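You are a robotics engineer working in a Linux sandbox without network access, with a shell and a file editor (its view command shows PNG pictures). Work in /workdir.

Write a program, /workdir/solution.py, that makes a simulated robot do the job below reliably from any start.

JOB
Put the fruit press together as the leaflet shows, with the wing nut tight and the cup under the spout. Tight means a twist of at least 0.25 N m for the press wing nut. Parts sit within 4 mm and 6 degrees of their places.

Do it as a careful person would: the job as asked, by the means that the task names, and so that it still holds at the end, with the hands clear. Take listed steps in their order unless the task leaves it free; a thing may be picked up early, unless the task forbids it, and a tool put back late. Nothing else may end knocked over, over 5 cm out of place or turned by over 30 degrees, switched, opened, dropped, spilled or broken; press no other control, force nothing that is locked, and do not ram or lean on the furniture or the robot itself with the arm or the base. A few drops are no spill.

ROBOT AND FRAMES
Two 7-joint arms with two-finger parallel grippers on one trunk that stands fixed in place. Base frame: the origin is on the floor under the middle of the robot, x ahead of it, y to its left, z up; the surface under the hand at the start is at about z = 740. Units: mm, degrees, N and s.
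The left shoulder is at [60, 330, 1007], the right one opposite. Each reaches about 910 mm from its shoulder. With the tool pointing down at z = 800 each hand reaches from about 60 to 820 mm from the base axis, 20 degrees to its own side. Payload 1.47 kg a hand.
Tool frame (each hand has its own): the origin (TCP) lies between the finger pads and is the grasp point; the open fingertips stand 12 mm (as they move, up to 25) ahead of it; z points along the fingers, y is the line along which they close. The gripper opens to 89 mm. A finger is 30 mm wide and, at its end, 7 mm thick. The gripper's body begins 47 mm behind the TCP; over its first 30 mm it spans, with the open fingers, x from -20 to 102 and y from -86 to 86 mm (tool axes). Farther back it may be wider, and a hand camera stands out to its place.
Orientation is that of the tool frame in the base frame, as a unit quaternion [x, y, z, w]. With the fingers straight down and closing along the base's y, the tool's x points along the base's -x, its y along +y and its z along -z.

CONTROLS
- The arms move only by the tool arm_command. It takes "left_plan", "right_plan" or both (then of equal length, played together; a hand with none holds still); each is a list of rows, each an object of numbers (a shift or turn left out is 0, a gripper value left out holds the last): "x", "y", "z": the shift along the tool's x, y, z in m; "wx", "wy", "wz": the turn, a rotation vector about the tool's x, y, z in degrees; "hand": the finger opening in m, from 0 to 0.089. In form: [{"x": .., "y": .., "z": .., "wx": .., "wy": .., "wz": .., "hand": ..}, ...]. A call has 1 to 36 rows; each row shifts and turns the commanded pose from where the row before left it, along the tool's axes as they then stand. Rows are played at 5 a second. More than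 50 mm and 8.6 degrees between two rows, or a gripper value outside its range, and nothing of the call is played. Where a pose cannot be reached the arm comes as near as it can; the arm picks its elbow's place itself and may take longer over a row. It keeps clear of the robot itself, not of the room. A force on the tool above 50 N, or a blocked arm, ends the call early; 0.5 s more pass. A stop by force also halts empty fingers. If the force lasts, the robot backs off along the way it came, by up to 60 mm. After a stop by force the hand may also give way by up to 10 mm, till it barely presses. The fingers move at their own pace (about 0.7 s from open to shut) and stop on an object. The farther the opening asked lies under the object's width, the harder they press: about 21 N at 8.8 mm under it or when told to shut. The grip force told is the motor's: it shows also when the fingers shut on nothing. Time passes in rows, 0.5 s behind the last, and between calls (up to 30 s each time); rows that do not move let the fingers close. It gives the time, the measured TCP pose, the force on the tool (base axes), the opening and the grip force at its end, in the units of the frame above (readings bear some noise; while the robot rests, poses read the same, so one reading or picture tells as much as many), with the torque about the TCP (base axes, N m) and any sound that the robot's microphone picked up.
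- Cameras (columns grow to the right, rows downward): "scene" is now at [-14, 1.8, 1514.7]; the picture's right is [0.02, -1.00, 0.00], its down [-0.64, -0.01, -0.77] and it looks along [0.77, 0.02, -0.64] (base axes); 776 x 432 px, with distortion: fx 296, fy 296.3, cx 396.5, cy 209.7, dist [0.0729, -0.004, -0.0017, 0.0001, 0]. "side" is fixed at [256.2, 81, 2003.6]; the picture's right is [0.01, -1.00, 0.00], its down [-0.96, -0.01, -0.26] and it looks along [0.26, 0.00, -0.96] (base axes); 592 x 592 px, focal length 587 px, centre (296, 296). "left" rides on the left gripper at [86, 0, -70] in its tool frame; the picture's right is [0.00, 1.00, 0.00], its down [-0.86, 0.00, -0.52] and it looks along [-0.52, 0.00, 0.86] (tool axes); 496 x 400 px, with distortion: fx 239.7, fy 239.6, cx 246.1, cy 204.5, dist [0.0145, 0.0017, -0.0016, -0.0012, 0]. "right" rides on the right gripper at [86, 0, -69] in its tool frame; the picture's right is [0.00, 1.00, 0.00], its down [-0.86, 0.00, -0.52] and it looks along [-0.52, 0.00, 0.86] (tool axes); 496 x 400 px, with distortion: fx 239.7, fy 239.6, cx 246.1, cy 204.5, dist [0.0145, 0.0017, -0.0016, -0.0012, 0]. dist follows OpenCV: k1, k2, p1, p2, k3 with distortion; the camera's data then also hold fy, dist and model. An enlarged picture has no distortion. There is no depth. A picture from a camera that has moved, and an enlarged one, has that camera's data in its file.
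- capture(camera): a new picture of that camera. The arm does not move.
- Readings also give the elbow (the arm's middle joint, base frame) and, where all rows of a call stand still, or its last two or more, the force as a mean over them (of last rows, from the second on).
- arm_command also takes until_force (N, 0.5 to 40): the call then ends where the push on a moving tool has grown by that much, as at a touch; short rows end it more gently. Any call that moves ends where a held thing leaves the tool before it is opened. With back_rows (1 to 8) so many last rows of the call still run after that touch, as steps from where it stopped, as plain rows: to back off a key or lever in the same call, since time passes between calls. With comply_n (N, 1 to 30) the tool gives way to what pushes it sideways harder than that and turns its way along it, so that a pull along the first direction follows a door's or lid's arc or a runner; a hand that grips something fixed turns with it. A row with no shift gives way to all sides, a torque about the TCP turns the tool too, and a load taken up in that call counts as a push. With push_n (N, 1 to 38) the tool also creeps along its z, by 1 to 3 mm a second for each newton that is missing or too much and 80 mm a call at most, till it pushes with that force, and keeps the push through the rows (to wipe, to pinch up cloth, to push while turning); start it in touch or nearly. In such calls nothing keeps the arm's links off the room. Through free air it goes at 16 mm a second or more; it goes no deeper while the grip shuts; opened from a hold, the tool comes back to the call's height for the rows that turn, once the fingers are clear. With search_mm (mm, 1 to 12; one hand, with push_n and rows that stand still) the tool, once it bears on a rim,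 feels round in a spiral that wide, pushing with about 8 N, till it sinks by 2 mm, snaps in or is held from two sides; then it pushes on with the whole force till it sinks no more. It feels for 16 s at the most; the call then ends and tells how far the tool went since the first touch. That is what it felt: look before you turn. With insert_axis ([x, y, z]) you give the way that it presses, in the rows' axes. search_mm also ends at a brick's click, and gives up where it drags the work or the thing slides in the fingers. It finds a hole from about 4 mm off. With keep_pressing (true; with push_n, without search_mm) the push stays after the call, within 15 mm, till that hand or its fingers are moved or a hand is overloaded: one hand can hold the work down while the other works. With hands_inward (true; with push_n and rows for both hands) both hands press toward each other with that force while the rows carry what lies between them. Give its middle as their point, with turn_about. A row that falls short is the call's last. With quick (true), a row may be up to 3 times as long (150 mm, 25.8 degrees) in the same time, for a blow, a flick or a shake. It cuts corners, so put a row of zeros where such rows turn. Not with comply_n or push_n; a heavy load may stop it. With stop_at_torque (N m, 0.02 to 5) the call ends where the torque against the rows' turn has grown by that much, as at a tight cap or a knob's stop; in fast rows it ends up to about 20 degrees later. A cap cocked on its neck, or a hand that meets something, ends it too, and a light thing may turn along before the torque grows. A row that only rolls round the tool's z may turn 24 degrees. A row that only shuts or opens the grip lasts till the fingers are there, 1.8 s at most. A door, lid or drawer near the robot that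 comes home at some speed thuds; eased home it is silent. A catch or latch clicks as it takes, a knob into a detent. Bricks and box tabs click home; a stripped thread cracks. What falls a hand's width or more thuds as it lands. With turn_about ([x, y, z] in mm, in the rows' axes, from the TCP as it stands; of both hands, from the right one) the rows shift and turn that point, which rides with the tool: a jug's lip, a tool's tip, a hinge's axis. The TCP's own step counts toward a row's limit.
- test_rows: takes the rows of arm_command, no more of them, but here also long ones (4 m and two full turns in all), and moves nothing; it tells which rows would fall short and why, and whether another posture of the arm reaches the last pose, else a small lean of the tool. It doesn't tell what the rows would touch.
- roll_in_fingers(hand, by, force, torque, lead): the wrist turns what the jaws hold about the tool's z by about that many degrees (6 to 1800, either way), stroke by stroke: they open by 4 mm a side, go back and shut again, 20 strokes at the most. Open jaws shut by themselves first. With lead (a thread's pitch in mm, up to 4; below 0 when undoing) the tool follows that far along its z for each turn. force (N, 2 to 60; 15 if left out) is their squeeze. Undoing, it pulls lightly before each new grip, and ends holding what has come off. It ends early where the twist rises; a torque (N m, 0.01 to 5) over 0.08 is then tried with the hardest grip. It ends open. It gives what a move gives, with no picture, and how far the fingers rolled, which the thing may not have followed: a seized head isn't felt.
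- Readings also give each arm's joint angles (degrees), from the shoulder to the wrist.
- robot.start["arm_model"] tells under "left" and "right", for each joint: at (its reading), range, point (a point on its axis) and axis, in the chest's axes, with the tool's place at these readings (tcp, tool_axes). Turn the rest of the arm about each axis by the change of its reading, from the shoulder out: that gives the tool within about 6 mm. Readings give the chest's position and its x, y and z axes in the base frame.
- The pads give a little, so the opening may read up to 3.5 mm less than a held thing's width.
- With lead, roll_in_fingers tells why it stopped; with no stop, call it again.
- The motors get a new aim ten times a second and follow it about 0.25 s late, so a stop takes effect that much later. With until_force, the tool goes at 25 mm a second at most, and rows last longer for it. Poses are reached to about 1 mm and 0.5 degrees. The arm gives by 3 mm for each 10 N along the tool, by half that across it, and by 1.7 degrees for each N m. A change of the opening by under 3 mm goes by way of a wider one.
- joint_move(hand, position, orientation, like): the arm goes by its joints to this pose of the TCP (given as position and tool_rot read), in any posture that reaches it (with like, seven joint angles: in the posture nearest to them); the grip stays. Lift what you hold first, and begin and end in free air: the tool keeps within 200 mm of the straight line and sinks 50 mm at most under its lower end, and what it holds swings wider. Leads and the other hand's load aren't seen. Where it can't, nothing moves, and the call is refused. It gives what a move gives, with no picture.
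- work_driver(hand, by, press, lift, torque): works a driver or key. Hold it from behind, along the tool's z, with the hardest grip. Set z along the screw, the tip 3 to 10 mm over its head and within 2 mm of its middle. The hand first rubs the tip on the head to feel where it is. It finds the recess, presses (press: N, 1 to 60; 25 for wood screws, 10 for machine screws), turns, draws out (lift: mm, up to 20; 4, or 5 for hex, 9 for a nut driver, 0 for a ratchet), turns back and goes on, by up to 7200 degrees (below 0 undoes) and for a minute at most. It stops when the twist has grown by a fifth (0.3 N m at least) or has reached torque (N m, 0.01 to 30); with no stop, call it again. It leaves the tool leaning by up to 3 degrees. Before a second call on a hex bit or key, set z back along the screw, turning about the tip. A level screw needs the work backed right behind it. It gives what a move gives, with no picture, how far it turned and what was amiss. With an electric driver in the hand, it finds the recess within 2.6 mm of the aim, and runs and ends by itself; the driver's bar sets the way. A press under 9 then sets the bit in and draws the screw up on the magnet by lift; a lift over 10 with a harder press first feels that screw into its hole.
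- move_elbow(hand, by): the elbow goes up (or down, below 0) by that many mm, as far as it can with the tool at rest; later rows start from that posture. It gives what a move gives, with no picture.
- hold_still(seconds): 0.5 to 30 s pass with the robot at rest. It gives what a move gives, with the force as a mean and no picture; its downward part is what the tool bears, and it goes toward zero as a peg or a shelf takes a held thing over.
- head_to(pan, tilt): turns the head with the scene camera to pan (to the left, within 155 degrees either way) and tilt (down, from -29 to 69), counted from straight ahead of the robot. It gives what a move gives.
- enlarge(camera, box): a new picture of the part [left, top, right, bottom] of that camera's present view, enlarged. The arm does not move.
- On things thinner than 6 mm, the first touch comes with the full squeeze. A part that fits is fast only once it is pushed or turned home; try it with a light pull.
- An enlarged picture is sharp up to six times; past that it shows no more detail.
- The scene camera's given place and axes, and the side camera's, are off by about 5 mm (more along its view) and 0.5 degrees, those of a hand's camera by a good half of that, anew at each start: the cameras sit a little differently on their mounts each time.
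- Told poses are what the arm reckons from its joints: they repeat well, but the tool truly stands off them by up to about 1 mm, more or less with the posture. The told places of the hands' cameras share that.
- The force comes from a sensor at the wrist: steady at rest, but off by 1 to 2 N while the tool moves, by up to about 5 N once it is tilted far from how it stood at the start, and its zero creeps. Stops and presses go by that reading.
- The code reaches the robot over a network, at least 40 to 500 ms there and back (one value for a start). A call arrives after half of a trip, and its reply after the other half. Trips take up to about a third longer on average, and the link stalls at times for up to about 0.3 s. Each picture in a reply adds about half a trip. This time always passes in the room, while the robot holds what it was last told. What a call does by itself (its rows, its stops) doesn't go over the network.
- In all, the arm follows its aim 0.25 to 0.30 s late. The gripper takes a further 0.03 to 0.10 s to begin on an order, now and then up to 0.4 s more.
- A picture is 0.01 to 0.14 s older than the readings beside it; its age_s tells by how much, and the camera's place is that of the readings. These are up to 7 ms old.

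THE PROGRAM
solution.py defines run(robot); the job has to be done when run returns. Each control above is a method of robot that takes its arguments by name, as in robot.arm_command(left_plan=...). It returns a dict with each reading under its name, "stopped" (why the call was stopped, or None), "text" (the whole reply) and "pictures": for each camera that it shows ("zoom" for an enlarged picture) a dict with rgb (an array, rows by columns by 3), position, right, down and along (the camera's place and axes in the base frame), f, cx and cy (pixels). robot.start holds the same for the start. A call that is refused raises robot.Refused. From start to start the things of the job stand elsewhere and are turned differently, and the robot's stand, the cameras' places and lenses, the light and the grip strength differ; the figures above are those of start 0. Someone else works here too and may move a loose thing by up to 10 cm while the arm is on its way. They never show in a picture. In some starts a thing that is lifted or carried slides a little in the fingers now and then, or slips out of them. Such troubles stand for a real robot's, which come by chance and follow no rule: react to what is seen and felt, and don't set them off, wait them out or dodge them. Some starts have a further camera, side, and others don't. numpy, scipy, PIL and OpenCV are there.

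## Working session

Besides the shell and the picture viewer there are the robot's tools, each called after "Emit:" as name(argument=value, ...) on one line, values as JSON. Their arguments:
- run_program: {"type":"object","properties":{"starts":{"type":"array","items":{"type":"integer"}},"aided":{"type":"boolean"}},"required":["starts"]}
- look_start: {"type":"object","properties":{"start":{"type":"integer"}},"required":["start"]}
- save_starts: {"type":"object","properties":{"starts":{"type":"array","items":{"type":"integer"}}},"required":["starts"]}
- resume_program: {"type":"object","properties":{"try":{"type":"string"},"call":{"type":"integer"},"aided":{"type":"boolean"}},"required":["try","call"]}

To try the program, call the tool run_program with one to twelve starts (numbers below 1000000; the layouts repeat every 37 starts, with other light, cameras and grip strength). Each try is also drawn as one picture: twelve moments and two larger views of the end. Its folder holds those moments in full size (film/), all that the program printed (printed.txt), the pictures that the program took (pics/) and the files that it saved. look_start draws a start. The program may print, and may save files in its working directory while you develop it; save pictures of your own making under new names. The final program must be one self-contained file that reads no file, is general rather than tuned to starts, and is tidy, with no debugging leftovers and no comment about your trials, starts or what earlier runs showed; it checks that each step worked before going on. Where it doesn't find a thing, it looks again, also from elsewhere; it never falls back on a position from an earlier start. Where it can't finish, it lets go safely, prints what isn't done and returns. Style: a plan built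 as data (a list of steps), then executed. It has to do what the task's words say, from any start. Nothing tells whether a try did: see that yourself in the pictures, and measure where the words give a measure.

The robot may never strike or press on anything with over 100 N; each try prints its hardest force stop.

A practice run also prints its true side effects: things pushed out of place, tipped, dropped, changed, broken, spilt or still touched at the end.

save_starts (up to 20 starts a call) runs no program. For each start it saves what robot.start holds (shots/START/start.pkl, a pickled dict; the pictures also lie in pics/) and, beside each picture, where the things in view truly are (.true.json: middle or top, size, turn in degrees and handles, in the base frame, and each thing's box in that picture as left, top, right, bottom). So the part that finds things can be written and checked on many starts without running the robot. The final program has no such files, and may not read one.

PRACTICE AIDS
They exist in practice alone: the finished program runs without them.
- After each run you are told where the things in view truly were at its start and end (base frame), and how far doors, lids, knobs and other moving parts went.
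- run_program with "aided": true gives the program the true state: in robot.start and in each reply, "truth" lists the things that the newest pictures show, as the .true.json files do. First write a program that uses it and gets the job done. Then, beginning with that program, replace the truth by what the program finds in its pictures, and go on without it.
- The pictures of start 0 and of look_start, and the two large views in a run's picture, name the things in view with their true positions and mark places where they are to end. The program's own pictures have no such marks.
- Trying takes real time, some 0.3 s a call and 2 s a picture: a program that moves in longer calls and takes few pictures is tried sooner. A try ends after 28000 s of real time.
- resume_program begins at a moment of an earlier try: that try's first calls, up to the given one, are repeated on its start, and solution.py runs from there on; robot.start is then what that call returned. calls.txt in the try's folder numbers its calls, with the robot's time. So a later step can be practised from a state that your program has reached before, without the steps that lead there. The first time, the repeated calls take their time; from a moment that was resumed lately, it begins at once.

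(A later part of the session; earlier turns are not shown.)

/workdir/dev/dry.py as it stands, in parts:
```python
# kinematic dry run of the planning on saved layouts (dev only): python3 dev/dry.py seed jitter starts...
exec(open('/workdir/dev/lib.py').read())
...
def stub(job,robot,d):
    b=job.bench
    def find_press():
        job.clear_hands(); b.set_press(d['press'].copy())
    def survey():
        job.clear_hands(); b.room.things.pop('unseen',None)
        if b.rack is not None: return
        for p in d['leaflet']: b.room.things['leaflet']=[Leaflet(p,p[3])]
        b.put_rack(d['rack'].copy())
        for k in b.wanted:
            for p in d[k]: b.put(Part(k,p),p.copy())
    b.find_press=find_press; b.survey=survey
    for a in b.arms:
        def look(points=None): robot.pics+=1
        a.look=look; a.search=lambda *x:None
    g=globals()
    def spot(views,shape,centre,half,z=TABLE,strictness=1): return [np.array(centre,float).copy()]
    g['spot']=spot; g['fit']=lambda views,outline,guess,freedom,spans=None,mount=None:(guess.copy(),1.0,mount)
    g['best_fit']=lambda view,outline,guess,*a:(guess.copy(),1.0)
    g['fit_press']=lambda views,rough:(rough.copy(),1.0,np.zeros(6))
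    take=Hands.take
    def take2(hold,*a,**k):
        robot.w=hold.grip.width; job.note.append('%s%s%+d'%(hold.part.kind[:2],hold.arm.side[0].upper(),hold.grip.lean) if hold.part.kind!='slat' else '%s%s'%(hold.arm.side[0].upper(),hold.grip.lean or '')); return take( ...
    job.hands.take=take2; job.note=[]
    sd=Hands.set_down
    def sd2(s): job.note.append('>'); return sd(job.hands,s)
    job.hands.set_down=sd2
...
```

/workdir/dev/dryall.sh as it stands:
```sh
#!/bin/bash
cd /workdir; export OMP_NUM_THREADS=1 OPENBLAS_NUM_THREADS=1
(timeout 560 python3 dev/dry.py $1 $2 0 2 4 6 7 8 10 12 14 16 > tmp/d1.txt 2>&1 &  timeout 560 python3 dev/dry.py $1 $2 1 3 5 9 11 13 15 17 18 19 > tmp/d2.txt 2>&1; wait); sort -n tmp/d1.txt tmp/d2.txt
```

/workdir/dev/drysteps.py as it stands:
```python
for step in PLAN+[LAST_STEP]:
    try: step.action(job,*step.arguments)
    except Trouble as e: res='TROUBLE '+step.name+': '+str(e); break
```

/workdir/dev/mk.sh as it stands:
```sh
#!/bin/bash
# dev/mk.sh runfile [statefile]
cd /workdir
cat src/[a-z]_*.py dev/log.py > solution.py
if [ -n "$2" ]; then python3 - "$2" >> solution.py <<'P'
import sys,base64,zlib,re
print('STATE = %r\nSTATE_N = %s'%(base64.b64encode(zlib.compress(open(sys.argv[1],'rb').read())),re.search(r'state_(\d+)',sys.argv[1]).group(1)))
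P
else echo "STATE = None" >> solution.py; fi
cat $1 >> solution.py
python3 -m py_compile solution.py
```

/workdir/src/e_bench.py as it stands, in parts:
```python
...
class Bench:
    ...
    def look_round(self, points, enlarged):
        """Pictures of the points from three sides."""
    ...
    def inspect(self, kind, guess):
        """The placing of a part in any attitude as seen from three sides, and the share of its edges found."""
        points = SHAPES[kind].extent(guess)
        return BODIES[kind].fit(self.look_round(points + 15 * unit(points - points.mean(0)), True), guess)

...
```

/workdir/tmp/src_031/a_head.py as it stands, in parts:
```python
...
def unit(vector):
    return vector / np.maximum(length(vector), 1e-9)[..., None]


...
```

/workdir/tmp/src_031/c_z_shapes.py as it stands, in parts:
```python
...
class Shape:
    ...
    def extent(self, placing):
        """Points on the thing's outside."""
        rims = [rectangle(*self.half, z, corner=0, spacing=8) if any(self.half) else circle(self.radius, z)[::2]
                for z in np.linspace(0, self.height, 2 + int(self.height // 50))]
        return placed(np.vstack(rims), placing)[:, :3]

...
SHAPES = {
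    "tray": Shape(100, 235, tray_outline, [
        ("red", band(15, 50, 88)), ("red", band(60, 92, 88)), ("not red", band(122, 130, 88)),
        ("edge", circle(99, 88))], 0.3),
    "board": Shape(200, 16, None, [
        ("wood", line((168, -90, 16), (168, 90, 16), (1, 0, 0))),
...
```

```bash
cd /workdir && cat src/d_arm.py; cat dev/e.py dev/inj.py dev/res2.py dev/res3.py dev/log.py
```

```text
# ---------------------------------------------------------------------------- the robot

class Link:
    """Calls the robot and keeps its newest readings."""

    def __init__(self, robot):
        self.robot = robot
        self.readings = robot.start

    def call(self, control, **arguments):
        try:
            reply = getattr(self.robot, control)(**arguments)
        except self.robot.Refused as refusal:
            raise Trouble(f"{control} was refused: {refusal}") from refusal
        if "left_position" in reply:
            self.readings = reply
        return reply

    def picture(self, camera, box=None):
        if box is None:
            return self.call("capture", camera=camera)["pictures"][camera]
        return self.call("enlarge", camera=camera, box=box)["pictures"]["zoom"]


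NO_LOAD = np.zeros((0, 3))


@dataclass
class Posture:
    """For each of some poses: the distance from shoulder to wrist, the wrist's three angles, and
    balls along the links, the elbow last."""
    stretch: np.ndarray
    swivel: np.ndarray
    bend: np.ndarray
    roll: np.ndarray
    balls: np.ndarray


class Arm:
    UPPER, FORE, WRIST, HAND = 297.7, 351.2, 76.0, 247.0
    STRETCH = 646.0
    ROLL_RANGE = 163.0
    BALL_RADII = np.array([50.0, 50, 58, 58, 52, 52, 55, 65])

    def __init__(self, link, room, side):
        self.link, self.room, self.side = link, room, side
        start = link.robot.start
        self.shoulder = np.add(start["chest position"], start["arm_model"][side]["point"][1])
        self.sign = 1 if side == "left" else -1
        self.other = None
        self.load = NO_LOAD
        self.opening = 89.0
        self.mount = np.zeros(6)
        self.press = None
        self.parked = False
        self.aim = np.zeros(6)
        self.resync()
        self.lens = View(start["pictures"][side])
        self.eye = (self.lens.eye - self.aim[:3]) @ axes_of(self.aim)
        self.eye_axes = axes_of(self.aim).T @ self.lens.axes

    def reading(self, name):
        return np.array(self.link.readings[f"{self.side}_{name}"], float)

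    @property
    def pose(self):
        """The measured pose, with its yaw counted like that of the commanded one."""
        angles = Rotation.from_quat(self.reading("tool_rot")).as_euler("ZYX", degrees=True)
        angles = self.aim[3:] + wrap(angles - [0, 0, 180] - self.aim[3:])
        return np.r_[self.reading("position"), angles]

    def resync(self):
        """Takes the measured pose for the commanded one, with its yaw counted as the wrist is turned."""
        self.aim = self.pose
        last_joint = self.reading("joint angles")[6] * self.sign
        self.aim[3] += 360 * round((last_joint - self.posture(self.aim[None]).roll[0]) / 360)

    @property
    def twist(self):
        """The torque with which the hand turns clockwise about its own axis."""
        return -float(self.reading("moment") @ axes_of(self.aim)[:, 2])

    @property
    def width(self):
        return float(self.reading("grip_width"))

    # ---- what the arm can do

    def posture(self, poses):
        """How the arm would stand at these poses, with its elbow up."""
        axes = axes_of(poses)
        tool = axes[..., 2]
        hub = poses[:, :3] - self.HAND * tool
        inward = square_to(self.shoulder - hub, tool)
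        for _ in range(3):
            wrist = hub + self.WRIST * inward
            stretch = length(wrist - self.shoulder)
            along = unit(wrist - self.shoulder)
            above = square_to(UP, along)
            span = np.clip(stretch, 100, self.STRETCH)[:, None]
            ahead = (self.UPPER ** 2 - self.FORE ** 2 + span ** 2) / (2 * span)
            elbow = self.shoulder + ahead * along + np.sqrt(self.UPPER ** 2 - ahead ** 2) * above
            hinge, chord = np.cross(above, along), unit(wrist - elbow)
            forearm = 0.975 * chord + 0.221 * np.cross(hinge, chord)
            inward = -square_to(forearm, tool)
        nominal = poses[:, 3] - bearing(poses[:, :3] - self.shoulder)
        roll = np.degrees(np.arctan2(-dot(inward, axes[..., 1]), -dot(inward, axes[..., 0])))
        swivel, bend = angle_between(hinge, np.cross(forearm, tool)), angle_between(forearm, tool)
        across = 45 * np.cross(tool, inward)
        balls = [hub + 30 * tool, hub - 20 * tool, wrist + across, wrist - across,
                 *(wrist - back * forearm for back in (80, 160, 240)), elbow]
        return Posture(stretch, swivel, bend, nominal + wrap(roll - nominal), np.stack(balls, 1))

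    def ease(self, poses):
        """How far the poses lie inside the arm's limits (about in mm); below 0 is outside."""
        arm, slope = self.posture(poses), angle_between(axes_of(poses)[..., 2], -UP)
        angles = [self.ROLL_RANGE - np.abs(arm.roll), 75 - arm.swivel, arm.bend - 20, 150 - arm.bend, 68 - slope]
        return np.min([self.STRETCH - arm.stretch, arm.stretch - 215, 2 * np.min(angles, axis=0)], axis=0)

    def unwound(self, poses):
        """The same poses with their yaw in the turn that the wrist can take."""
        poses = np.array(poses, float, ndmin=2)
        poses[:, 3] -= 360 * np.round(self.posture(poses).roll / 360)
        return poses

    def body(self, poses, opening, load):
        """The hand, its load and the links as points with radii."""
        points = np.vstack([hand_points(opening), load])
        hand = poses[:, None, :3] + points @ axes_of(poses).transpose(0, 2, 1)
        return np.hstack([hand, self.posture(poses).balls]), np.r_[np.zeros(len(points)), self.BALL_RADII]

    def gaps(self, points, radii, ignore=()):
        """The least gaps to the room and to the other arm's shoulder."""
        shoulder = Prism(self.other.shoulder, 1300, 120)
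        return np.minimum(self.room.clearance(points, radii, ignore), (shoulder.distance(points) - radii).min(1))

    def clearance(self, poses):
        points, radii = self.body(poses, self.opening, self.load)
        gap = self.gaps(points, radii)
        other = self.other.aim[None]
        hand = other[0, :3] - np.outer([30, 110], axes_of(other)[0, :, 2])
        for ball, radius in zip([*hand, *self.other.posture(other).balls[0]], [100, 100, *self.BALL_RADII]):
            gap = np.minimum(gap, (length(points[:, ::4] - ball) - radius - 20).min(1))
        return gap

    def merit(self, ways, opening, ignore=()):
        """How well the empty hand could follow each way (ways by poses by 6); below 0 it cannot."""
        merit = np.minimum(self.ease(ways.reshape(-1, 6)).reshape(ways.shape[:2]).min(1) - 1, 35)
        able = merit > 0
        if able.any():
            points, radii = self.body(ways[able].reshape(-1, 6), opening, NO_LOAD)
            gaps = self.gaps(points, radii, ("table", *ignore))
            gaps[(points[..., 2] - radii).min(1) < TABLE + 1] = 0
            merit[able] = np.minimum(merit[able], 4 * (gaps.reshape(-1, ways.shape[1]).min(1) - 2.5))
        return merit

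    def route(self, goal, margin=14.0):
        """Via poses of the shortest of a family of clear ways to the goal, the goal included.

        If none keeps the margin, a closer one is taken.
        """
        ends = np.array([self.aim, goal])
        least_ease = min(0.0, self.ease(ends).min() - 1)
        end_gaps = self.clearance(ends)

        def clear(start, end):
            poses = between(start, end, 14, 6)
            if self.ease(poses).min() < least_ease:
                return False
            away = length(poses[:, None, :3] - ends[:, :3]) + 2 * length(poses[:, None, 3:] - ends[:, 3:])
            needed = np.minimum(margin, (end_gaps - 1 + 0.15 * away).min(1))
            return all((self.clearance(poses[k::3]) >= needed[k::3]).all()
                       for k in range(min(3, len(poses))))

        def exits(end):
            back = bearing(self.shoulder - end[:3])
            shifts = [rise * UP + pull * heading(back) + side * heading(back + 90)
                      for rise in (0, 50, 110, 180, 260, 340) for pull in (-90, 0, 70, 170)
                      for side in (0, -130, 130)]
            poses = np.array([moved(end, shift) for shift in shifts])
            return list(poses[self.ease(poses) >= least_ease])

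        def cost(*poses):
            changes = np.diff(poses, axis=0)
            return np.hypot(length(changes[:, :3]), length(changes[:, 3:])).sum()

        if clear(self.aim, goal):
            return [goal]
        firsts = [pose for pose in exits(self.aim) if clear(self.aim, pose)]
        lasts = [pose for pose in exits(goal) if clear(pose, goal)]
        pairs = sorted(itertools.product(firsts, lasts), key=lambda pair: cost(self.aim, *pair, goal))
        for first, last in pairs:
            if clear(first, last):
                return [first, last, goal]
        if margin > 4:
            return self.route(goal, 4.0)
        raise Trouble(f"the {self.side} hand has no clear way to {goal.round()}")

    # ---- moving

    def rows(self, poses, start=None):
        poses = np.array([self.aim if start is None else start, *poses])
        axes = axes_of(poses)
        shifts = np.einsum("ni,nij->nj", np.diff(poses[:, :3], axis=0), axes[:-1]) / 1000
        turns = Rotation.from_matrix(axes[:-1].transpose(0, 2, 1) @ axes[1:]).as_rotvec(degrees=True)
        return [dict(zip(("x", "y", "z", "wx", "wy", "wz"), map(float, (*shift, *turn))))
                for shift, turn in zip(shifts, turns)]

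    def play(self, poses, opening=None, **options):
        """Plays the poses and tells why the arm stopped early, if it did."""
        for first in range(0, len(poses), 36):
            part = poses[first:first + 36]
            rows = self.rows(part)
            if opening is not None:
                rows[0]["hand"], self.opening = opening / 1000, opening
            stopped = self.link.call("arm_command", **{f"{self.side}_plan": rows}, **options)["stopped"]
            start, self.aim = self.aim, part[-1].copy()
            if stopped or length(self.pose - self.aim) > 15:
                self.aim = self.nearest_on([start, *part])
                return stopped or "it fell short"
        return None

    def nearest_on(self, poses):
        """The pose on this way that lies nearest to the measured one."""
        fine = np.vstack([poses[0], *(between(a, b, 0.2, 0.2) for a, b in itertools.pairwise(poses))])
        offset = fine - self.pose
        offset[:, 3] = wrap(offset[:, 3])
        return fine[np.argmin(length(offset))]

    def move(self, *goals, step=40.0, opening=None):
        """Straight moves through free air, with a short rest at each corner."""
        legs = [[*between(a, b, step, 8.0), b] for a, b in itertools.pairwise([self.aim, *goals])]
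        self.arrive(self.play(np.vstack(legs), opening))

    def arrive(self, stopped):
        """Checks a move through free air, and makes up for what the commanded pose has drifted."""
        goal = self.aim
        if not stopped and length(self.pose - goal) > 2.5:
            self.aim = self.pose
            stopped = self.play([*between(self.aim, goal, 10, 8), goal], until_force=10)
        offset = self.pose - goal
        if stopped or length(offset[:3]) > 4:
            self.resync()
            raise Trouble(f"the {self.side} hand did not arrive: {stopped or 'it fell short'}")
        self.aim += 0.4 * offset

    def swing(self, pose):
        """A move by the joints, high over the table, that ends with the elbow up."""
        stretch, _, bend, roll, balls = (value[0] for value in astuple(self.posture(pose[None])))
        outward, upper = bearing(balls[2] + balls[3] - 2 * self.shoulder), balls[-1] - self.shoulder
        tilt = math.degrees(math.atan2(upper @ heading(outward), upper[2]))
        knee = math.acos((self.UPPER ** 2 + self.FORE ** 2 - stretch ** 2) / (2 * self.UPPER * self.FORE))
        like = [-self.sign * outward, tilt - 10, 0, 203 - math.degrees(knee), 0, bend, self.sign * roll]
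        reply = self.link.call("joint_move", hand=self.side, position=pose[:3].tolist(),
                               orientation=Rotation.from_matrix(axes_of(pose)).as_quat().tolist(),
                               like=[float(angle) for angle in like])
        self.aim = pose.copy()
        self.arrive(reply["stopped"])

    def aloft(self, pose):
        """The pose high over this one from which the arm may swing."""
        offset = at(pose - [*self.shoulder, 0, 0, 0], 0)
        place = self.shoulder + unit(offset) * np.clip(length(offset), 300, 520)
        return self.unwound(pose_of(at(place, 1130), pose[3]))[0]

    def travel(self, goal, opening=None):
        if self.parked:
            self.parked = False
            self.swing(self.aloft(goal))
        self.move(*self.route(goal), opening=opening)
        if length(self.reading("elbow") - self.posture(self.aim[None]).balls[0, -1]) > 70:
            self.link.call("move_elbow", hand=self.side, by=200.0)

    def park(self):
        """Takes the hand up and as far to its own side as the room lets it."""
        angles = self.sign * np.array([65.0, 45.0, 25.0, 10.0, 0.0])
        poses = np.array([pose_of(at(self.shoulder + 300 * heading(a), 1200), a, -15) for a in angles])
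        pose = poses[np.argmax(self.room.clearance(*self.body(poses, 89.0, self.load)))]
        if length(pose - self.aim) > 10:
            if self.aim[2] < 1100:
                self.move(*self.route(self.aloft(self.aim)))
            self.swing(pose)
        self.parked = True

    def feel(self, goal, force, step=5.0, **options):
        """A slow straight move that ends at a touch; tells whether it did."""
        return bool(self.play(between(self.aim, goal, step, 4), until_force=force, **options))

    def search(self, push, reach):
        """Presses down and feels round for an opening."""
        down = (-UP @ axes_of(self.aim)).tolist()
        self.link.call("arm_command", **{f"{self.side}_plan": [{}, {}]},
                       push_n=push, search_mm=reach, insert_axis=down)
        self.aim = moved(self.pose, -0.3 * push * UP)

    def wipe(self, shift, push):
        """A slow move on which the hand keeps pressing down."""
        rows = self.rows(between(self.aim, moved(self.aim, shift), 4, 8))
        self.link.call("arm_command", **{f"{self.side}_plan": rows},
                       push_n=push, insert_axis=(-UP @ axes_of(self.aim)).tolist())
        self.resync()

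    def grip(self, opening):
        self.link.call("arm_command", **{f"{self.side}_plan": [{"hand": opening / 1000}]})
        self.opening = max(opening, self.width)

    # ---- looking

    def lens_at(self, pose):
        """The hand's camera as it would stand at this pose."""
        axes = axes_of(pose)
        self.lens.told = pose[:3] + axes @ self.eye, axes @ self.eye_axes
        self.lens.remount(self.mount)
        return self.lens

    def vantage(self, points, z, yaw, shift=0.0):
        """A pose at this height, with about this yaw, from which the camera sees all the points."""
        middle = at(points.mean(0), z) + shift
        back = heading(bearing(self.shoulder - middle))
        pulls = (0, 30, 60, 100, 150, 210, -50, -100)
        options = itertools.product(pulls, range(-180, 180, 20), (0, -25), (0, 40, 90))
        options = sorted(options, key=lambda o: abs(o[0]) + 0.8 * abs(o[1]) - 2 * o[2] + 1.5 * o[3])
        poses = self.unwound([pose_of(middle + pull * back + rise * UP, yaw + turn, lean)
                              for pull, turn, lean, rise in options])
        for pose in poses[self.ease(poses) > 8]:
            lens = self.lens_at(pose)
            above_fingers = lens.project(points)[:, 1].max() < lens.centre[1] + 0.18 * lens.focal[1]
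            if above_fingers and lens.shows(points).all() and self.clearance(pose[None])[0] > 14:
                return pose
        raise Trouble(f"the {self.side} hand cannot look at {middle.round()}")

    def look(self, points=None):
        """A picture from the hand, enlarged round the points if there are any."""
        box = None if points is None else self.lens_at(self.pose).box_round(points)
        return View(self.link.picture(self.side, box), self.mount)

_bring = Hands.bring
def bring(self, target):
    seat = _bring(self, target); arm = self.hold.arm
    pts = arm.pose[:3] + np.vstack([arm.load, arm.load + [10, 10, 0], arm.load - [10, 10, 0]]) @ axes_of(arm.pose).T
    if INHAND:
        arm.look(pts); _pk.dump((arm.load, self.hold.grip.offset, self.hold.part.kind, arm.mount, arm.pose), open("h%03d.pkl" % Link.n, "wb"))
        mid = (arm.pose[:3] + arm.load @ axes_of(arm.pose).T); mid = (mid.max(0) + mid.min(0)) / 2
        near = sorted(LAST[0].get("truth") or [], key=lambda t: length(np.array(t["centre"]) - mid))[:1]
        for t in near: log("   INHAND", self.hold.part.kind, t["name"], ((t["centre"] - mid) @ turn_of(placing_of((0, 0), 0, arm.pose[3]))).round(1), "tilt", t["tilt"])
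    return seat
Hands.bring = bring
INHAND = False
_leave = Fork.leave
def leave(self):
    _leave(self); self.arm.look(); log("   NUTPIC", self.middle, self.arm.mount)
Fork.leave = leave
_release = Hands.release
def release(self, spare, rise):
    h = self.hold; _release(self, spare, rise)
    if h.part.kind in ("nut",) or h.part.kind in ("plate", "washer") and rise > 50: h.arm.look(); log("   AFTER", h.part.kind, h.arm.press, h.arm.mount)
Hands.release = release
_print = print
def print(*a): _print(*a); log("PRINT", *a)
def run(robot):
    job = Job(robot) if STATE is None else load_state(robot)
    for k, step in enumerate(PLAN + [LAST_STEP]):
        if k < getattr(job, "done", 0): continue
        log("==", step.name); t = _tm.time()
        try: ok = carry_out(job, step)
        except Exception as e: print("CRASH", step.name, repr(e)); log(_tb.format_exc()); return
        if not ok: print("GAVE UP", step.name); save_state(job); return
        job.done = k + 1; log("real %.0f" % (_tm.time() - t)); save_state(job)
    job.bench.link.picture("scene", View(job.bench.link.picture("scene"), job.bench.head_mount).box_round(np.vstack([around(job.bench.press, 180, z) for z in (740, 990)])))
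# deliberate drops, handled by the program's own recovery
RNG = np.random.default_rng(); PLANNED = [False]; JOB = [None]; CHANCE = {"slat": 0.1}; OTHER = 0.45; RESCUING = [False]
_play = Arm.play
def play(self, poses, opening=None, **o):
    if not PLANNED[0] or JOB[0].hands.hold is None: return _play(self, poses, opening, **o)
    hold = JOB[0].hands.hold; PLANNED[0] = False
    poses = np.array(poses); k = int(RNG.integers(len(poses))); lead = max(0, k - 30)
    if lead: _play(self, poses[:lead]); poses = poses[lead:]; k -= lead
    part = poses[:k + 3]; rows = self.rows(part); rows[min(k + 1, len(rows) - 1)]["hand"] = min(hold.grip.width + 8, 89) / 1000
    self.link.call("arm_command", **{self.side + "_plan": rows}, **o); self.aim = self.pose
    log("DROP", hold.part.kind, self.aim[:3].round())
    self.play([moved(self.aim, 25 * UP)])
    return "a held thing left the tool"
Arm.play = play
_bring0 = Hands.bring
def bring(self, target):
    PLANNED[0] = not RESCUING[0] and DROPS[0] == 0 and RNG.random() < CHANCE.get(self.hold.part.kind, OTHER); DROPS[0] += PLANNED[0]
    return _bring0(self, target)
Hands.bring = bring
DROPS = [0]
_carry_out = carry_out
def carry_out(job, step):
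    JOB[0] = job; DROPS[0] = 0; return _carry_out(job, step)
_recover = Job.recover
def recover(self, attempt):
    RESCUING[0] = True
    try: _recover(self, attempt)
    finally: RESCUING[0] = False
Job.recover = recover
# practice: parts dropped into their places; slats toppled beside the tray
CHANCE["slat"] = 0.0; OTHER = 0.0; WANT = [False]
_insert = Hands.insert
def insert(self, seat, force, slack):
    if not WANT[0]: return _insert(self, seat, force, slack)
    WANT[0] = False; arm = self.hold.arm; slat = self.hold.part.kind == "slat"
    arm.feel(moved(arm.aim, (-16 if slat else -22) * UP), 5); arm.grip(self.hold.grip.width + 8); log("DROP", self.hold.part.kind, arm.aim[:3].round())
    arm.move(moved(arm.aim, 25 * UP)); raise Trouble("dropped")
Hands.insert = insert
_aside = Hands.draw_aside
def draw_aside(self, slat, arm, way):
    log("   RESCUE drag", arm.side, way[1].round(), (way[-1] - way[1])[:2].round()); _aside(self, slat, arm, way)
Hands.draw_aside = draw_aside
def topple(job):
    b = job.bench
    for _ in range(40):
        a = RNG.uniform(0, 360); foot = at(b.press[:3] + RNG.uniform(112, 125) * heading(a), 770); way = RNG.choice([-1, 1])
        foot -= 45 * way * heading(a + 90)
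        t = Target(foot, [60 * UP], a + np.array([0, 180]), tilt=-22 * way * heading(a), most_lean=13)
        if b.room.clearance(foot[None, None], np.array([16.0]), ("table", "board"))[0] < 1: continue
        hold = job.hands.best_hold(b.loose("slat"), t)
        if hold: break
    job.hands.take(hold); seat = job.hands.bring(t); hold.arm.feel(seat, 4); hold.arm.grip(30); log("DROP slat", foot.round()); hold.arm.move(moved(hold.arm.aim, 40 * UP))
def run(robot):
    job = JOB[0] = Job(robot); carry_out(job, PLAN[0])
    for k in FIRST:
        WANT[0] = k != 3; log("==", PLAN[k].name); log("RESULT", carry_out(job, PLAN[k]))
    job.bench.locate_rack(job.bench.by_distance(job.bench.rack)[0])
    job.room.things["basket"] = [SHAPES["slat"].solid(job.pocket(job.bench.press, i)) for i in range(12)]; job.empty_pockets = []
    for n in range(ROUNDS):
        log("== round", n)
        try: topple(job)
        except Trouble as t: log("TROUBLE", t)
        for k in range(2):
            try: job.recover(1)
            except Trouble as t: log("TROUBLE", t); continue
            except Exception as e: log("CRASH", _tb.format_exc()); return
            break
        log("RESULT strays", len(job.bench.strays()), "loose", len(job.bench.loose("slat"))); save_state(job)
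ROUNDS = 5; FIRST = (1, 2, 3, 4, 5)
# practice: whole job with the hoop and the cup let go badly, and one slat toppled beside the tray
CHANCE["slat"] = 0.0; OTHER = 0.0; ONCE = set()
_insert0 = Hands.insert
def insert(self, seat, force, slack):
    arm = self.hold.arm
    if self.hold.part.kind == "hoop" and "hoop" not in ONCE:
        ONCE.add("hoop"); d = RNG.uniform(3, 9) * heading(RNG.uniform(0, 360)); arm.move(moved(arm.aim, d)); arm.feel(moved(seat, d + 15 * UP), 5); log("DROP hoop", d.round()); return
    return _insert0(self, seat, force, slack)
Hands.insert = insert
_release1 = Hands.release
def release(self, spare, rise):
    arm = self.hold.arm
    if self.hold.part.kind == "cup" and "cup" not in ONCE:
        ONCE.add("cup"); d = RNG.uniform(4, 14) * heading(self.bench.press[3] + RNG.uniform(-50, 50)); arm.move(moved(arm.aim, d + 1.5 * UP)); log("DROP cup", d.round())
    return _release1(self, spare, rise)
Hands.release = release
_stand = Job.stand_slat
def stand_slat(job, left):
    if left in (7, 3, 1) and left not in ONCE: ONCE.add(left); topple(job); raise Trouble("toppled")
    return _stand(job, left)
for s in PLAN:
    if s.action is _stand: s.action = stand_slat
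run = _whole

# ======== dev only
import pickle as _pk, time as _tm
_logf = open('log.txt', 'w', buffering=1)
def log(*a): _logf.write(" ".join(map(str, a)) + "\n")
_call = Link.call
LAST = [None]
def _logged(self, control, **a):
    r = _call(self, control, **a)
    Link.n = getattr(Link, "n", 0) + 1; LAST[0] = r
    for k, p in r.get("pictures", {}).items():
        q = dict(p); q["cam"] = a.get("camera"); q["truth"] = r.get("truth"); q["readings"] = {k: v for k, v in self.readings.items() if k not in ("pictures", "text", "truth", "arm_model")}
        _pk.dump(q, open("p%03d.pkl" % Link.n, "wb"))
    if control == "arm_command":
        h = "left" if "left_plan" in a else "right"
        e = Rotation.from_quat(r[h + "_tool_rot"]).as_euler("ZYX", degrees=True); e[2] = wrap(e[2] - 180)
        extra = [l for l in r["text"].split("\n") if not l.startswith(("left_", "right_", "time_s", "chest", "head", "stopped in")) and "joints allow" not in l]
        if abs(e[1]) + abs(e[2]) > 42: extra.append(np.round(r[h + "_joint angles"]).astype(int).tolist())
        log("  #%d t%.0f %s n%d %s p%s e%s F%s M%s w%s %s %s" % (Link.n, r["time_s"], h[0], len(a[h + "_plan"]), {k[:7]: v for k, v in a.items() if "plan" not in k and k != "insert_axis"} or "", r[h + "_position"], e.round(1), r[h + "_force"], r[h + "_moment"], r[h + "_grip_width"], (r["stopped"] or "").replace("the force on the tool changed by as much as was asked; the commanded pose now", "TOUCH@").split("@")[0].replace("stopped in ", "").replace(" (right hand)", "").replace(" (left hand)", "")[:200], extra or ""))
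    else:
        log("  #%d %s %s" % (Link.n, control, {k: np.round(v).tolist() if k in ("position", "pan") else v for k, v in a.items() if k not in ("orientation", "like")}), *([r["stopped"]] if r.get("stopped") else []))
    return r
Link.call = _logged
np.set_printoptions(suppress=True, linewidth=200, precision=2)
import sys as _sys, types as _ty, io as _io, base64 as _b64, zlib as _zl, traceback as _tb
def _register():
    m = _ty.ModuleType("sol"); m.__dict__.update(globals()); _sys.modules["sol"] = m
    for v in list(globals().values()):
        if isinstance(v, type) and v.__module__ in (__name__, "builtins", "sol") and v.__name__ in globals() and getattr(v, "__qualname__", "") not in dir(__builtins__) and not v.__module__.startswith(("scipy", "coll")):
            try: v.__module__ = "sol"
            except TypeError: pass
def save_state(job):
    _register(); link = job.bench.link; robot, readings = link.robot, link.readings; link.robot = link.readings = None
    ims = [a.lens.image for a in job.bench.arms]
    for a in job.bench.arms: a.lens.image = None
    try: _pk.dump(job, open("state_%d.pkl" % Link.n, "wb"))
    finally: link.robot, link.readings = robot, readings
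    log("STATE", Link.n)
def load_state(robot):
    _register(); job = _pk.loads(_zl.decompress(_b64.b64decode(STATE))); Link.n = STATE_N
    job.bench.link.robot, job.bench.link.readings = robot, robot.start
    for a in job.bench.arms: log("resumed off", (a.pose - a.aim).round(1)); a.aim = a.pose
    return job
def truth(job, *names):
    for t in job.bench.link.readings.get("truth", []):
        if any(n in t.get("name", "") for n in names): log("   truth", t)
_fit, _best_fit = fit, best_fit
def best_fit(view, outline, guess, *a):
    global fit
    keep, fit = fit, _fit
    r = _best_fit(view, outline, guess, *a); fit = keep
    log("   fit", outline.__name__, r[0][:6].round(1), "moved", (r[0] - guess)[:4].round(1), "share %.2f" % r[1]); return r
def fit(views, outline, guess, *a, **k):
    r = _fit(views, outline, guess, *a, **k); log("   fit", outline.__name__, r[0][:6].round(1), "moved", (r[0] - guess)[:4].round(1), "share %.2f" % r[1]); return r
_bfit = Body.fit
def _body_fit(self, views, guess):
    global fit
    keep, fit = fit, _fit
    p, sh = _bfit(self, views, guess); fit = keep; c = p[:3] + turn_of(p) @ UP * self.edges[:, 2].max() / 2
    t = min(LAST[0].get("truth") or [dict(centre=(0, 0, 0), name="", tilt=0)], key=lambda t: length(t["centre"] - c))
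    log("   STRAY #%d" % Link.n, guess.round(1).tolist(), "->", p.round(1), "share %.2f tilt %.0f" % (sh, length(upright(p)[1])), "| truth", t["name"], (c - t["centre"]).round(1), t["tilt"]); return p, sh
Body.fit = _body_fit
_take = Hands.take
def _logged_take(self, hold, *a):
    if hold.part.stray: log("   RESCUE", hold.arm.side, hold.grip, "worth %.0f" % hold.worth); save_state(JOB[0]) if "JOB" in globals() else None
    return _take(self, hold, *a)
Hands.take = _logged_take
```

```bash
cd /workdir && python3 - <<'E'
p='dev/dry.py'; s=open(p).read()
s=s.replace("    b.find_press=find_press; b.survey=survey\n","    b.find_press=find_press; b.survey=survey\n    b.spot_rack=lambda *a: []\n    def inspect(kind,guess):\n        pts=SHAPES[kind].extent(guess); b.look_round(pts+15*unit(pts-pts.mean(0)),True); return guess,1.0\n    b.inspect=inspect\n")
open(p,'w').write(s)
E
cat dev/lib.py; time dev/dryall.sh 1 0
```

```text
import glob as _g, pickle, sys, json
for _f in sorted(_g.glob('/workdir/src/[a-z]_*.py')): exec(compile(open(_f).read(), _f, 'exec'))
sys.path.insert(0,'/workdir/dev')
from vt import sheet
np.set_printoptions(suppress=True, linewidth=200, precision=2)
def LV(f, mount=None):
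    p=pickle.load(open(f,'rb')); v=View(p,mount); v.rgb=p['rgb']; v.p=p; return v
def draw(v, edges, k=1, col=(0,255,0)):
    im=(255*(v.rgb[:,:,::-1]/255.)**0.7).astype('u1'); im=cv2.resize(im,None,fx=k,fy=k,interpolation=cv2.INTER_CUBIC)
    for u in v.project(edges[:,:3]):
        if np.abs(u).max()<3000: cv2.circle(im,(int(round(((u[0]+.5)*k-.5)*16)),int(round(((u[1]+.5)*k-.5)*16))),14,col,-1,cv2.LINE_AA,4)
    return im
0 [618. 170.] ok sim791 calls346 pics54 cpu32 plR+40 spR+40 spL+40 spR-25 L L L L L L L L L L L L hoR+0 > hoL+0 waL-12 nuL-12 cuL+20
1 [460. -90.] ok sim729 calls317 pics52 cpu42 plR+40 spR+40 spR+40 spL+0 L L L L L L L L L L L L hoR+0 waR+0 nuR+0 cuR+20
2 [399. 286.] ok sim756 calls318 pics52 cpu40 plR+40 spR+40 spR+40 spL+0 L L L L L L L L L L L L hoL+0 waR+20 nuL-12 cuL+20
3 [450. 115.] ok sim758 calls319 pics52 cpu41 plR+40 spR+40 spR+40 spL+0 L L L L L L L L L L L L hoR+0 waL-12 nuL+32 cuL+20
4 [ 393. -329.] ok sim739 calls325 pics52 cpu45 plR+40 spR+40 spR+40 spR-12 R R R R R R R R R R R R-12 hoR+0 waR+32 nuR+0 cuR+40
5 [504. 185.] ok sim774 calls329 pics52 cpu43 plR+40 spR+40 spR+40 spR-12 L L L L L L L L L L L L hoR+0 waL+20 nuL+20 cuR+20
6 [410. 260.] ok sim737 calls308 pics52 cpu44 plR+40 spR+40 spR+40 spL+0 L L L L L L L L L L L L hoL+0 waL+20 nuL+0 cuL+20
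7 [ 666. -120.] ok sim804 calls352 pics54 cpu34 plR+40 spR+40 spR+40 spR-12 R-12 R-12 R R-12 R20 R-25 R40 L32 L-25 L20 L20 L hoR+0 waR-12 nuL+0 > nuR-12 cuR+0
8 [407. 201.] ok sim741 calls316 pics52 cpu43 plR+40 spR+40 spR+40 spR+0 L L L L L L L L L L L L hoR+0 waL-12 nuL+32 cuL+20
9 [673.  -1.] ok sim840 calls363 pics53 cpu32 plR+40 spR+40 spR+40 spR+20 R32 L L L-12 L-25 L32 L > R-38 L-38 L-12 L L L-12 hoR+0 waL+20 nuL-25 cuR+20
10 [541. 210.] ok sim780 calls340 pics54 cpu35 plR+40 spR+40 spL+40 spL-25 L L L L L L L L L L L-12 L20 hoR-25 > hoL+0 waL-12 nuL+20 cuL+20
11 [404. 162.] ok sim764 calls320 pics52 cpu45 plR+40 spR+40 spR+40 spL+0 L L L L L L L L L L L-12 L32 hoR+0 waR+0 nuL+20 cuL+20
12 [460. 310.] ok sim753 calls310 pics52 cpu43 plR+40 spR+40 spR+40 spL+0 L L L L L L L L L L L L hoL+0 waL+20 nuL+20 cuL+20
13 [442. 312.] ok sim725 calls323 pics52 cpu39 plR+40 spR+40 spL+40 spL-38 L L L L L L L L L L L L hoL+0 waL-12 nuL+20 cuL+20
14 [413.  74.] ok sim805 calls339 pics52 cpu43 plR+40 spR+40 spL+40 spR+0 L L L L L L L L L L L L hoR+0 waL+20 nuR+0 cuR+32
15 [498.  25.] ok sim778 calls325 pics52 cpu44 plR+40 spR+40 spR+40 spR+0 L L L L L L L L L L L L hoR+0 waL-12 nuL+20 cuR+20
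16 [493. 207.] ok sim757 calls322 pics52 cpu42 plR+40 spR+40 spL+40 spL+0 L L L L L L L L L L L L hoR+0 waL+0 nuL+20 cuL+20
17 [516. 329.] ok sim725 calls306 pics52 cpu44 plL+40 spL+40 spL+40 spL+0 L L L L L L L L L L L L hoL+0 waL+0 nuL-12 cuL+20
18 [672.  34.] ok sim807 calls344 pics52 cpu36 plR+40 spR+40 spR+40 spR+20 R-25 R40 L L-12 L-12 L-25 L32 L-12 L-12 L L L hoR+0 waL-12 nuL-12 cuR+0
19 [517. 183.] ok sim755 calls321 pics52 cpu42 plR+40 spR+40 spL+40 spL+0 L L L L L L L L L L L L hoR+0 waL+20 nuL+20 cuL+20
real	6m54.458s
user	13m37.424s
sys	0m0.215s
```

```bash
cd /workdir && sed -i 's/if left in (7, 3, 1) and/if left in (3,) and/' dev/res3.py && (cat dev/e.py dev/inj.py; echo "_whole = run"; cat dev/res2.py dev/res3.py) > tmp/e2.py && dev/mk.sh tmp/e2.py && cp -r src tmp/src_034 && (nohup dev/dryall.sh 2 14 > tmp/dry_j14.txt 2>&1 &)
```

```text
(no output)
```

Emit:
run_program(starts=[77,86], aided=true)

```text
start 77: the program ran to its end; ended at 1226 s after 407 calls; force stops 0; side effects: none; picture: runs/034_start77/film.png
truly, at the start (base frame, mm): fruit press base middle [449.0, 78.0, 857.0], turned -91.0 degrees; press slat middle [466.0, 453.0, 803.0], turned -89.0 degrees; press slat middle [467.0, 393.0, 803.0], turned -89.0 degrees; press slat middle [468.0, 333.0, 803.0], turned -89.0 degrees; press slat middle [470.0, 273.0, 803.0], turned -89.0 degrees; press slat middle [532.0, 455.0, 803.0], turned -89.0 degrees; press slat middle [533.0, 395.0, 803.0], turned -89.0 degrees; press slat middle [534.0, 335.0, 803.0], turned -89.0 degrees; press slat middle [536.0, 275.0, 803.0], turned -89.0 degrees; press slat middle [598.0, 456.0, 803.0], turned -89.0 degrees; press slat middle [599.0, 396.0, 803.0], turned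 -89.0 degrees; press slat middle [600.0, 336.0, 803.0], turned -89.0 degrees; press slat middle [602.0, 276.0, 803.0], turned -89.0 degrees; pressing plate middle [348.0, -361.0, 760.0], turned -86.0 degrees; spacer block middle [479.0, -144.0, 755.0], turned 70.0 degrees; spacer block middle [379.0, -131.0, 755.0], turned -54.0 degrees
truly, at the end (base frame, mm): fruit press base middle [449.0, 78.0, 857.0], turned -91.0 degrees; press slat middle [519.0, 114.0, 873.0], turned 89.0 degrees; press slat middle [484.0, 55.0, 873.0], turned -150.0 degrees; press slat middle [448.0, 46.0, 873.0], turned -1.0 degrees; press slat middle [509.0, 80.0, 873.0], turned 59.0 degrees; press slat middle [415.0, 177.0, 873.0], turned -151.0 degrees; press slat middle [484.0, 176.0, 873.0], turned 149.0 degrees; press slat middle [510.0, 150.0, 873.0], turned -60.0 degrees; press slat middle [450.0, 185.0, 873.0], turned 0.0 degrees; press slat middle [388.0, 81.0, 873.0], turned 120.0 degrees; press slat middle [389.0, 152.0, 873.0], turned -121.0 degrees; press slat middle [414.0, 55.0, 873.0], turned 149.0 degrees; press slat middle [379.0, 116.0, 873.0], turned -90.0 degrees; pressing plate middle [450.0, 116.0, 836.0], turned -106.0 degrees; spacer block middle [450.0, 116.0, 901.0], turned 180.0 degrees; spacer block middle [450.0, 116.0, 871.0], turned 115.0 degrees
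put the pressing plate on the spindle: the plate has been moved
stand slat 9 in its pocket: toppled
fit the hoop over the slats: the hoop does not sit on the slats
fit the hoop over the slats: no hand can bring the hoop to the press
fit the hoop over the slats: no hand can bring the hoop to the press
fit the hoop over the slats: no hand can bring the hoop to the press
fit the hoop over the slats: no hand can bring the hoop to the press
fit the hoop over the slats: no hand can bring the hoop to the press
fit the hoop over the slats: no hand can bring the hoop to the press
fit the hoop over the slats: no hand can bring the hoop to the press
fit the hoop over the slats: no hand can bring the hoop to the press
fit the hoop over the slats: no hand can bring the hoop to the press
GAVE UP fit the hoop over the slats

start 86: the program ran to its end; ended at 706 s after 214 calls; force stops 1, the hardest at 50 N; side effects: press slat5 is still touched; picture: runs/034_start86/film.png
truly, at the start (base frame, mm): fruit press base middle [460.0, 272.0, 857.0], turned -90.0 degrees; press slat middle [399.0, 661.0, 803.0], turned -81.0 degrees; press slat middle [408.0, 602.0, 803.0], turned -81.0 degrees; press slat middle [418.0, 543.0, 803.0], turned -81.0 degrees; press slat middle [428.0, 484.0, 803.0], turned -81.0 degrees; press slat middle [464.0, 672.0, 803.0], turned -81.0 degrees; press slat middle [474.0, 613.0, 803.0], turned -81.0 degrees; press slat middle [483.0, 554.0, 803.0], turned -81.0 degrees; press slat middle [493.0, 495.0, 803.0], turned -81.0 degrees; press slat middle [529.0, 683.0, 803.0], turned -81.0 degrees; press slat middle [539.0, 624.0, 803.0], turned -81.0 degrees; press slat middle [549.0, 565.0, 803.0], turned -81.0 degrees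; press slat middle [558.0, 505.0, 803.0], turned -81.0 degrees; pressing plate middle [410.0, -10.0, 760.0], turned -6.0 degrees; spacer block middle [616.0, 135.0, 755.0], turned 73.0 degrees; spacer block middle [292.0, 87.0, 755.0], turned -163.0 degrees
truly, at the end (base frame, mm): fruit press base middle [460.0, 272.0, 857.0], turned -90.0 degrees; press slat middle [521.0, 345.0, 873.0], turned 120.0 degrees; press slat middle [520.0, 275.0, 873.0], turned -120.0 degrees; press slat middle [496.0, 249.0, 873.0], turned -150.0 degrees; press slat middle [461.0, 240.0, 873.0], turned 180.0 degrees; press slat middle [468.0, 25.0, 790.0], turned 174.0 degrees; press slat middle [460.0, 379.0, 873.0], turned 180.0 degrees; press slat middle [496.0, 371.0, 873.0], turned 150.0 degrees; press slat middle [530.0, 309.0, 873.0], turned 90.0 degrees; press slat middle [529.0, 683.0, 803.0], turned -81.0 degrees; press slat middle [539.0, 624.0, 803.0], turned -81.0 degrees; press slat middle [548.0, 564.0, 803.0], turned -81.0 degrees; press slat middle [425.0, 370.0, 873.0], turned -150.0 degrees; pressing plate middle [460.0, 310.0, 836.0], turned 144.0 degrees; spacer block middle [460.0, 309.0, 931.0], turned 93.0 degrees; spacer block middle [461.0, 310.0, 901.0], turned 37.0 degrees
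stand slat 9 in its pocket: toppled
stand slat 9 in its pocket: the left hand did not arrive: stopped in row 32 (left hand): the force on the tool passed its limit at 50 N (the readings are from after the stop); the commanded pose is now the measured one
stand slat 9 in its pocket: there is no room to leave the slat
stand slat 9 in its pocket: there is no room to leave the slat
stand slat 9 in its pocket: there is no room to leave the slat
stand slat 9 in its pocket: there is no room to leave the slat
stand slat 9 in its pocket: there is no room to leave the slat
stand slat 9 in its pocket: there is no room to leave the slat
stand slat 9 in its pocket: there is no room to leave the slat
stand slat 9 in its pocket: there is no room to leave the slat
GAVE UP stand slat 9 in its pocket
```

```bash
cd /workdir && cat tmp/dry_j14.txt; cat dev/r.sh dev/f.sh; grep -n "DROP hoop" -A28 runs/034_start77/log.txt | cut -c1-230 | head -60
```

```text
0 [615. 161.] ok sim797 calls347 pics54 cpu36 plR+40 spR+40 spL+40 spR-25 L L L L L L L L L L L L hoR+0 > hoL+0 waL-12 nuL-12 cuL+20
1 [457. -99.] ok sim728 calls317 pics52 cpu47 plR+40 spR+40 spR+40 spL+0 L L L L L L L L L L L L hoR+0 waR+0 nuR+0 cuR+20
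2 [403. 269.] TROUBLE put the washer on the spindle: the left hand cannot look at [227. 273. 834.] sim521 calls223 pics44 cpu40 plR+40 spR+40 spR+40 spL+0 L L L L L L L L L L L L hoR+0 waL+40
3 [454.  98.] ok sim750 calls321 pics52 cpu46 plR+40 spR+40 spR+40 spL+0 L L L L L L L L L L L L hoR+0 waL-12 nuL+32 cuL+20
4 [ 395. -320.] ok sim739 calls325 pics52 cpu49 plR+40 spR+40 spR+40 spR-12 R R R R R R R R R R R R-12 hoR+0 waR+32 nuR+0 cuR+40
5 [506. 195.] ok sim774 calls328 pics52 cpu46 plR+40 spR+40 spR+40 spR-12 L L L L L L L L L L L L hoR+0 waL+20 nuL+20 cuR+20
6 [406. 241.] ok sim746 calls306 pics52 cpu56 plR+40 spR+40 spR+40 spL+0 L L L L L L L L L L L L hoL+0 waL+20 nuL+0 cuL+20
7 [ 662. -113.] ok sim805 calls354 pics54 cpu37 plR+40 spR+40 spR+40 spR-12 R R-12 R R-12 R20 R-25 R40 L32 L-25 L20 L20 L hoR+0 waR-12 nuL+20 > nuR-12 cuR+0
8 [408. 187.] ok sim756 calls319 pics52 cpu45 plR+40 spR+40 spR+40 spR+0 L L L L L L L L L L L L hoR+0 waL+20 nuL+32 cuL+20
9 [669. -19.] ok sim794 calls343 pics52 cpu44 plR+40 spR+40 spR+40 spR-12 R-25 L L L-12 L-25 L-38 R40 L-38 L-12 L-12 L L-12 hoR+0 waR-12 nuR-12 cuR+20
10 [540. 217.] ok sim791 calls340 pics54 cpu36 plR+40 spR+40 spL+40 spL+20 L L L L L L L L L L L-12 L20 hoR-25 > hoL+0 waL-12 nuL+20 cuL+20
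11 [401. 168.] ok sim763 calls319 pics52 cpu47 plR+40 spR+40 spR+40 spL+0 L L L L L L L L L L L-12 L32 hoR+0 waR+0 nuL+20 cuL+20
12 [459. 316.] ok sim743 calls310 pics52 cpu45 plR+40 spR+40 spL+40 spL+0 L L L L L L L L L L L L hoL+0 waL+20 nuL+20 cuL+20
13 [443. 298.] ok sim739 calls320 pics52 cpu41 plR+40 spR+40 spL+40 spL+32 L L L L L L L L L L L L hoL+0 waL-12 nuL+20 cuL+20
14 [419.  82.] ok sim807 calls337 pics52 cpu52 plR+40 spR+40 spL+40 spR+0 L L L L L L L L L L L L hoR+0 waL+20 nuR+0 cuR+32
15 [497.  32.] ok sim774 calls325 pics52 cpu43 plR+40 spR+40 spR+40 spR+0 L L L L L L L L L L L L hoR+0 waL-12 nuL+20 cuR+20
16 [491. 194.] ok sim756 calls320 pics52 cpu51 plR+40 spR+40 spL+40 spL+0 L L L L L L L L L L L L hoR+0 waL+0 nuL+20 cuL+20
17 [515. 335.] ok sim728 calls306 pics52 cpu55 plL+40 spL+40 spL+40 spL+0 L L L L L L L L L L L L hoL+0 waL+0 nuL-12 cuL+20
18 [679.  42.] ok sim797 calls343 pics52 cpu42 plR+40 spR+40 spR+40 spR-25 R-25 R40 L L-12 L-12 L-25 L-38 L20 L-12 L L L hoR+0 waL-12 nuL-12 cuR+0
19 [515. 170.] ok sim755 calls321 pics52 cpu46 plR+40 spR+40 spL+40 spL+0 L L L L L L L L L L L L hoR+0 waL+20 nuL+20 cuL+20
#!/bin/bash
for d in "$@"; do echo $d; grep -E "DROP|STRAY|RESCUE|PRINT|TROUBLE|RESULT|CRASH" $d/log.txt | grep -v "held thing left" | sed -e 's/STRAY \(#[0-9]*\) \[[^]]*\] ->/S \1/' -e 's/Grip(offset=array([^)]*), //' -e 's/, spare.*)//' -e 's/np.float64(\([0-9]*\)[.0-9]*)/\1/' -e 's/| truth press slat/|/' -e 's/\([0-9]\)\.[0-9]\? /\1 /g' -e 's/share //' | /workdir/dev/f.sh 130; done
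#!/bin/bash
sed -e "s/{'camera': '\([a-z]*\)'.*/\1/" -e 's/  */ /g' -e 's/_outline//' -e "s/{'until_f': \([0-9]*\)}/u\1/" -e 's/; the commanded.*//' -e "s/{'stop_at': 0.3}/T/" -e 's/the torque grew by the amount asked/TQ/' | cut -c1-${1:-150}
435:DROP hoop [6. 4. 0.]
436-  #318 t851 r n1  p[403.0, 164.5, 960.7] e[50.1  0.  -0.1] F[-1.2, 1.1, 0.3] M[-0.15, -0.16, 0.02] w35.6  
437-  #319 t852 r n3  p[402.9, 165.3, 1020.5] e[50.1  0.  -0.1] F[-1.3, 1.2, 0.3] M[-0.18, -0.19, 0.02] w35.2  
438-  #320 t854 r n5  p[356.9, 97.8, 1129.8] e[50.1 -0.1 -0. ] F[-1.4, 0.9, 0.2] M[-0.13, -0.2, 0.0] w35.6  
439-  #321 joint_move {'hand': 'right', 'position': [272.0, -542.0, 1200.0]}
440-  #322 joint_move {'hand': 'left', 'position': [449.0, 115.0, 1130.0]}
441-  #323 t862 l n2  p[448.4, 115.1, 1109.6] e[-143.8    0.1   -0.2] F[-0.4, 0.6, 0.0] M[-0.09, -0.06, 0.0] w88.8  
442-  #324 enlarge {'camera': 'left', 'box': [129, 40, 362, 228]}
443-  #325 t866 l n16  p[448.6, 115.6, 1110.3] e[-29.1   0.3   0.1] F[-0.3, 0.6, 0.3] M[-0.08, -0.05, -0.01] w88.8  
444-  #326 enlarge {'camera': 'left', 'box': [130, 39, 363, 227]}
445-  #327 t871 l n16  p[448.7, 115.2, 1109.9] e[86.4  0.   0. ] F[-0.3, 0.5, 0.0] M[-0.06, -0.05, 0.0] w88.8  
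446-  #328 enlarge {'camera': 'left', 'box': [130, 40, 363, 228]}
447-   STRAY #328 [448.8, 115.4, 919.0, 0.0, 0.0, 0.0] -> [455.4 119.5 931.   -0.   -0.1   0.1] share 0.98 tilt 0 | truth spacer block [ 5.4  3.5 37.2] 0
448-PRINT fit the hoop over the slats: the hoop does not sit on the slats
449-  #329 t877 l n16  p[448.7, 115.1, 1039.5] e[-28.9   0.2  -0.1] F[-0.1, 0.2, 0.3] M[-0.04, -0.03, -0.01] w88.8  
450-  #330 enlarge {'camera': 'left', 'box': [131, 32, 361, 218]}
451-   fit tray_outline [448.4 115.2 740.  270.5   0.    0. ] moved [-0.4 -0.2  0.   0.9] share 0.20
452-  #331 t882 l n16  p[448.4, 115.9, 1110.3] e[-143.8    0.1    0.1] F[-0.1, 0.4, -0.1] M[-0.06, -0.03, -0.01] w88.8  
453-  #332 enlarge {'camera': 'left', 'box': [130, 40, 363, 227]}
454-  #333 t887 l n16  p[448.7, 115.4, 1110.3] e[-29.1  -0.1   0.1] F[-0.3, 0.2, 0.2] M[-0.03, -0.05, -0.02] w88.8  
455-  #334 enlarge {'camera': 'left', 'box': [131, 41, 363, 228]}
456-  #335 t892 l n16  p[448.6, 115.0, 1110.7] e[86.   0.2 -0. ] F[0.0, 0.4, 0.0] M[-0.06, -0.02, 0.0] w88.8  
457-  #336 enlarge {'camera': 'left', 'box': [130, 39, 363, 227]}
458-   STRAY #336 [448.8, 115.4, 919.0, 0.0, 0.0, 0.0] -> [455.5 119.5 931.    0.    0.    0.1] share 0.97 tilt 0 | truth spacer block [ 5.5  3.5 37.3] 0
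459-PRINT fit the hoop over the slats: no hand can bring the hoop to the press
460-  #337 t922 l n16  p[448.2, 115.8, 1039.1] e[-29.1   0.2  -0.1] F[-0.3, 0.6, 0.1] M[-0.06, -0.03, -0.02] w88.8  
461-  #338 enlarge {'camera': 'left', 'box': [131, 31, 362, 217]}
462-   fit tray_outline [448.6 115.3 740.  270.7   0.    0. ] moved [-0.2 -0.1  0.   1. ] share 0.20
463-  #339 t924 l n4  p[448.3, 115.2, 1130.0] e[-29.1   0.1  -0.1] F[-0.1, 0.6, -0.2] M[-0.08, -0.02, -0.01] w88.8  
```

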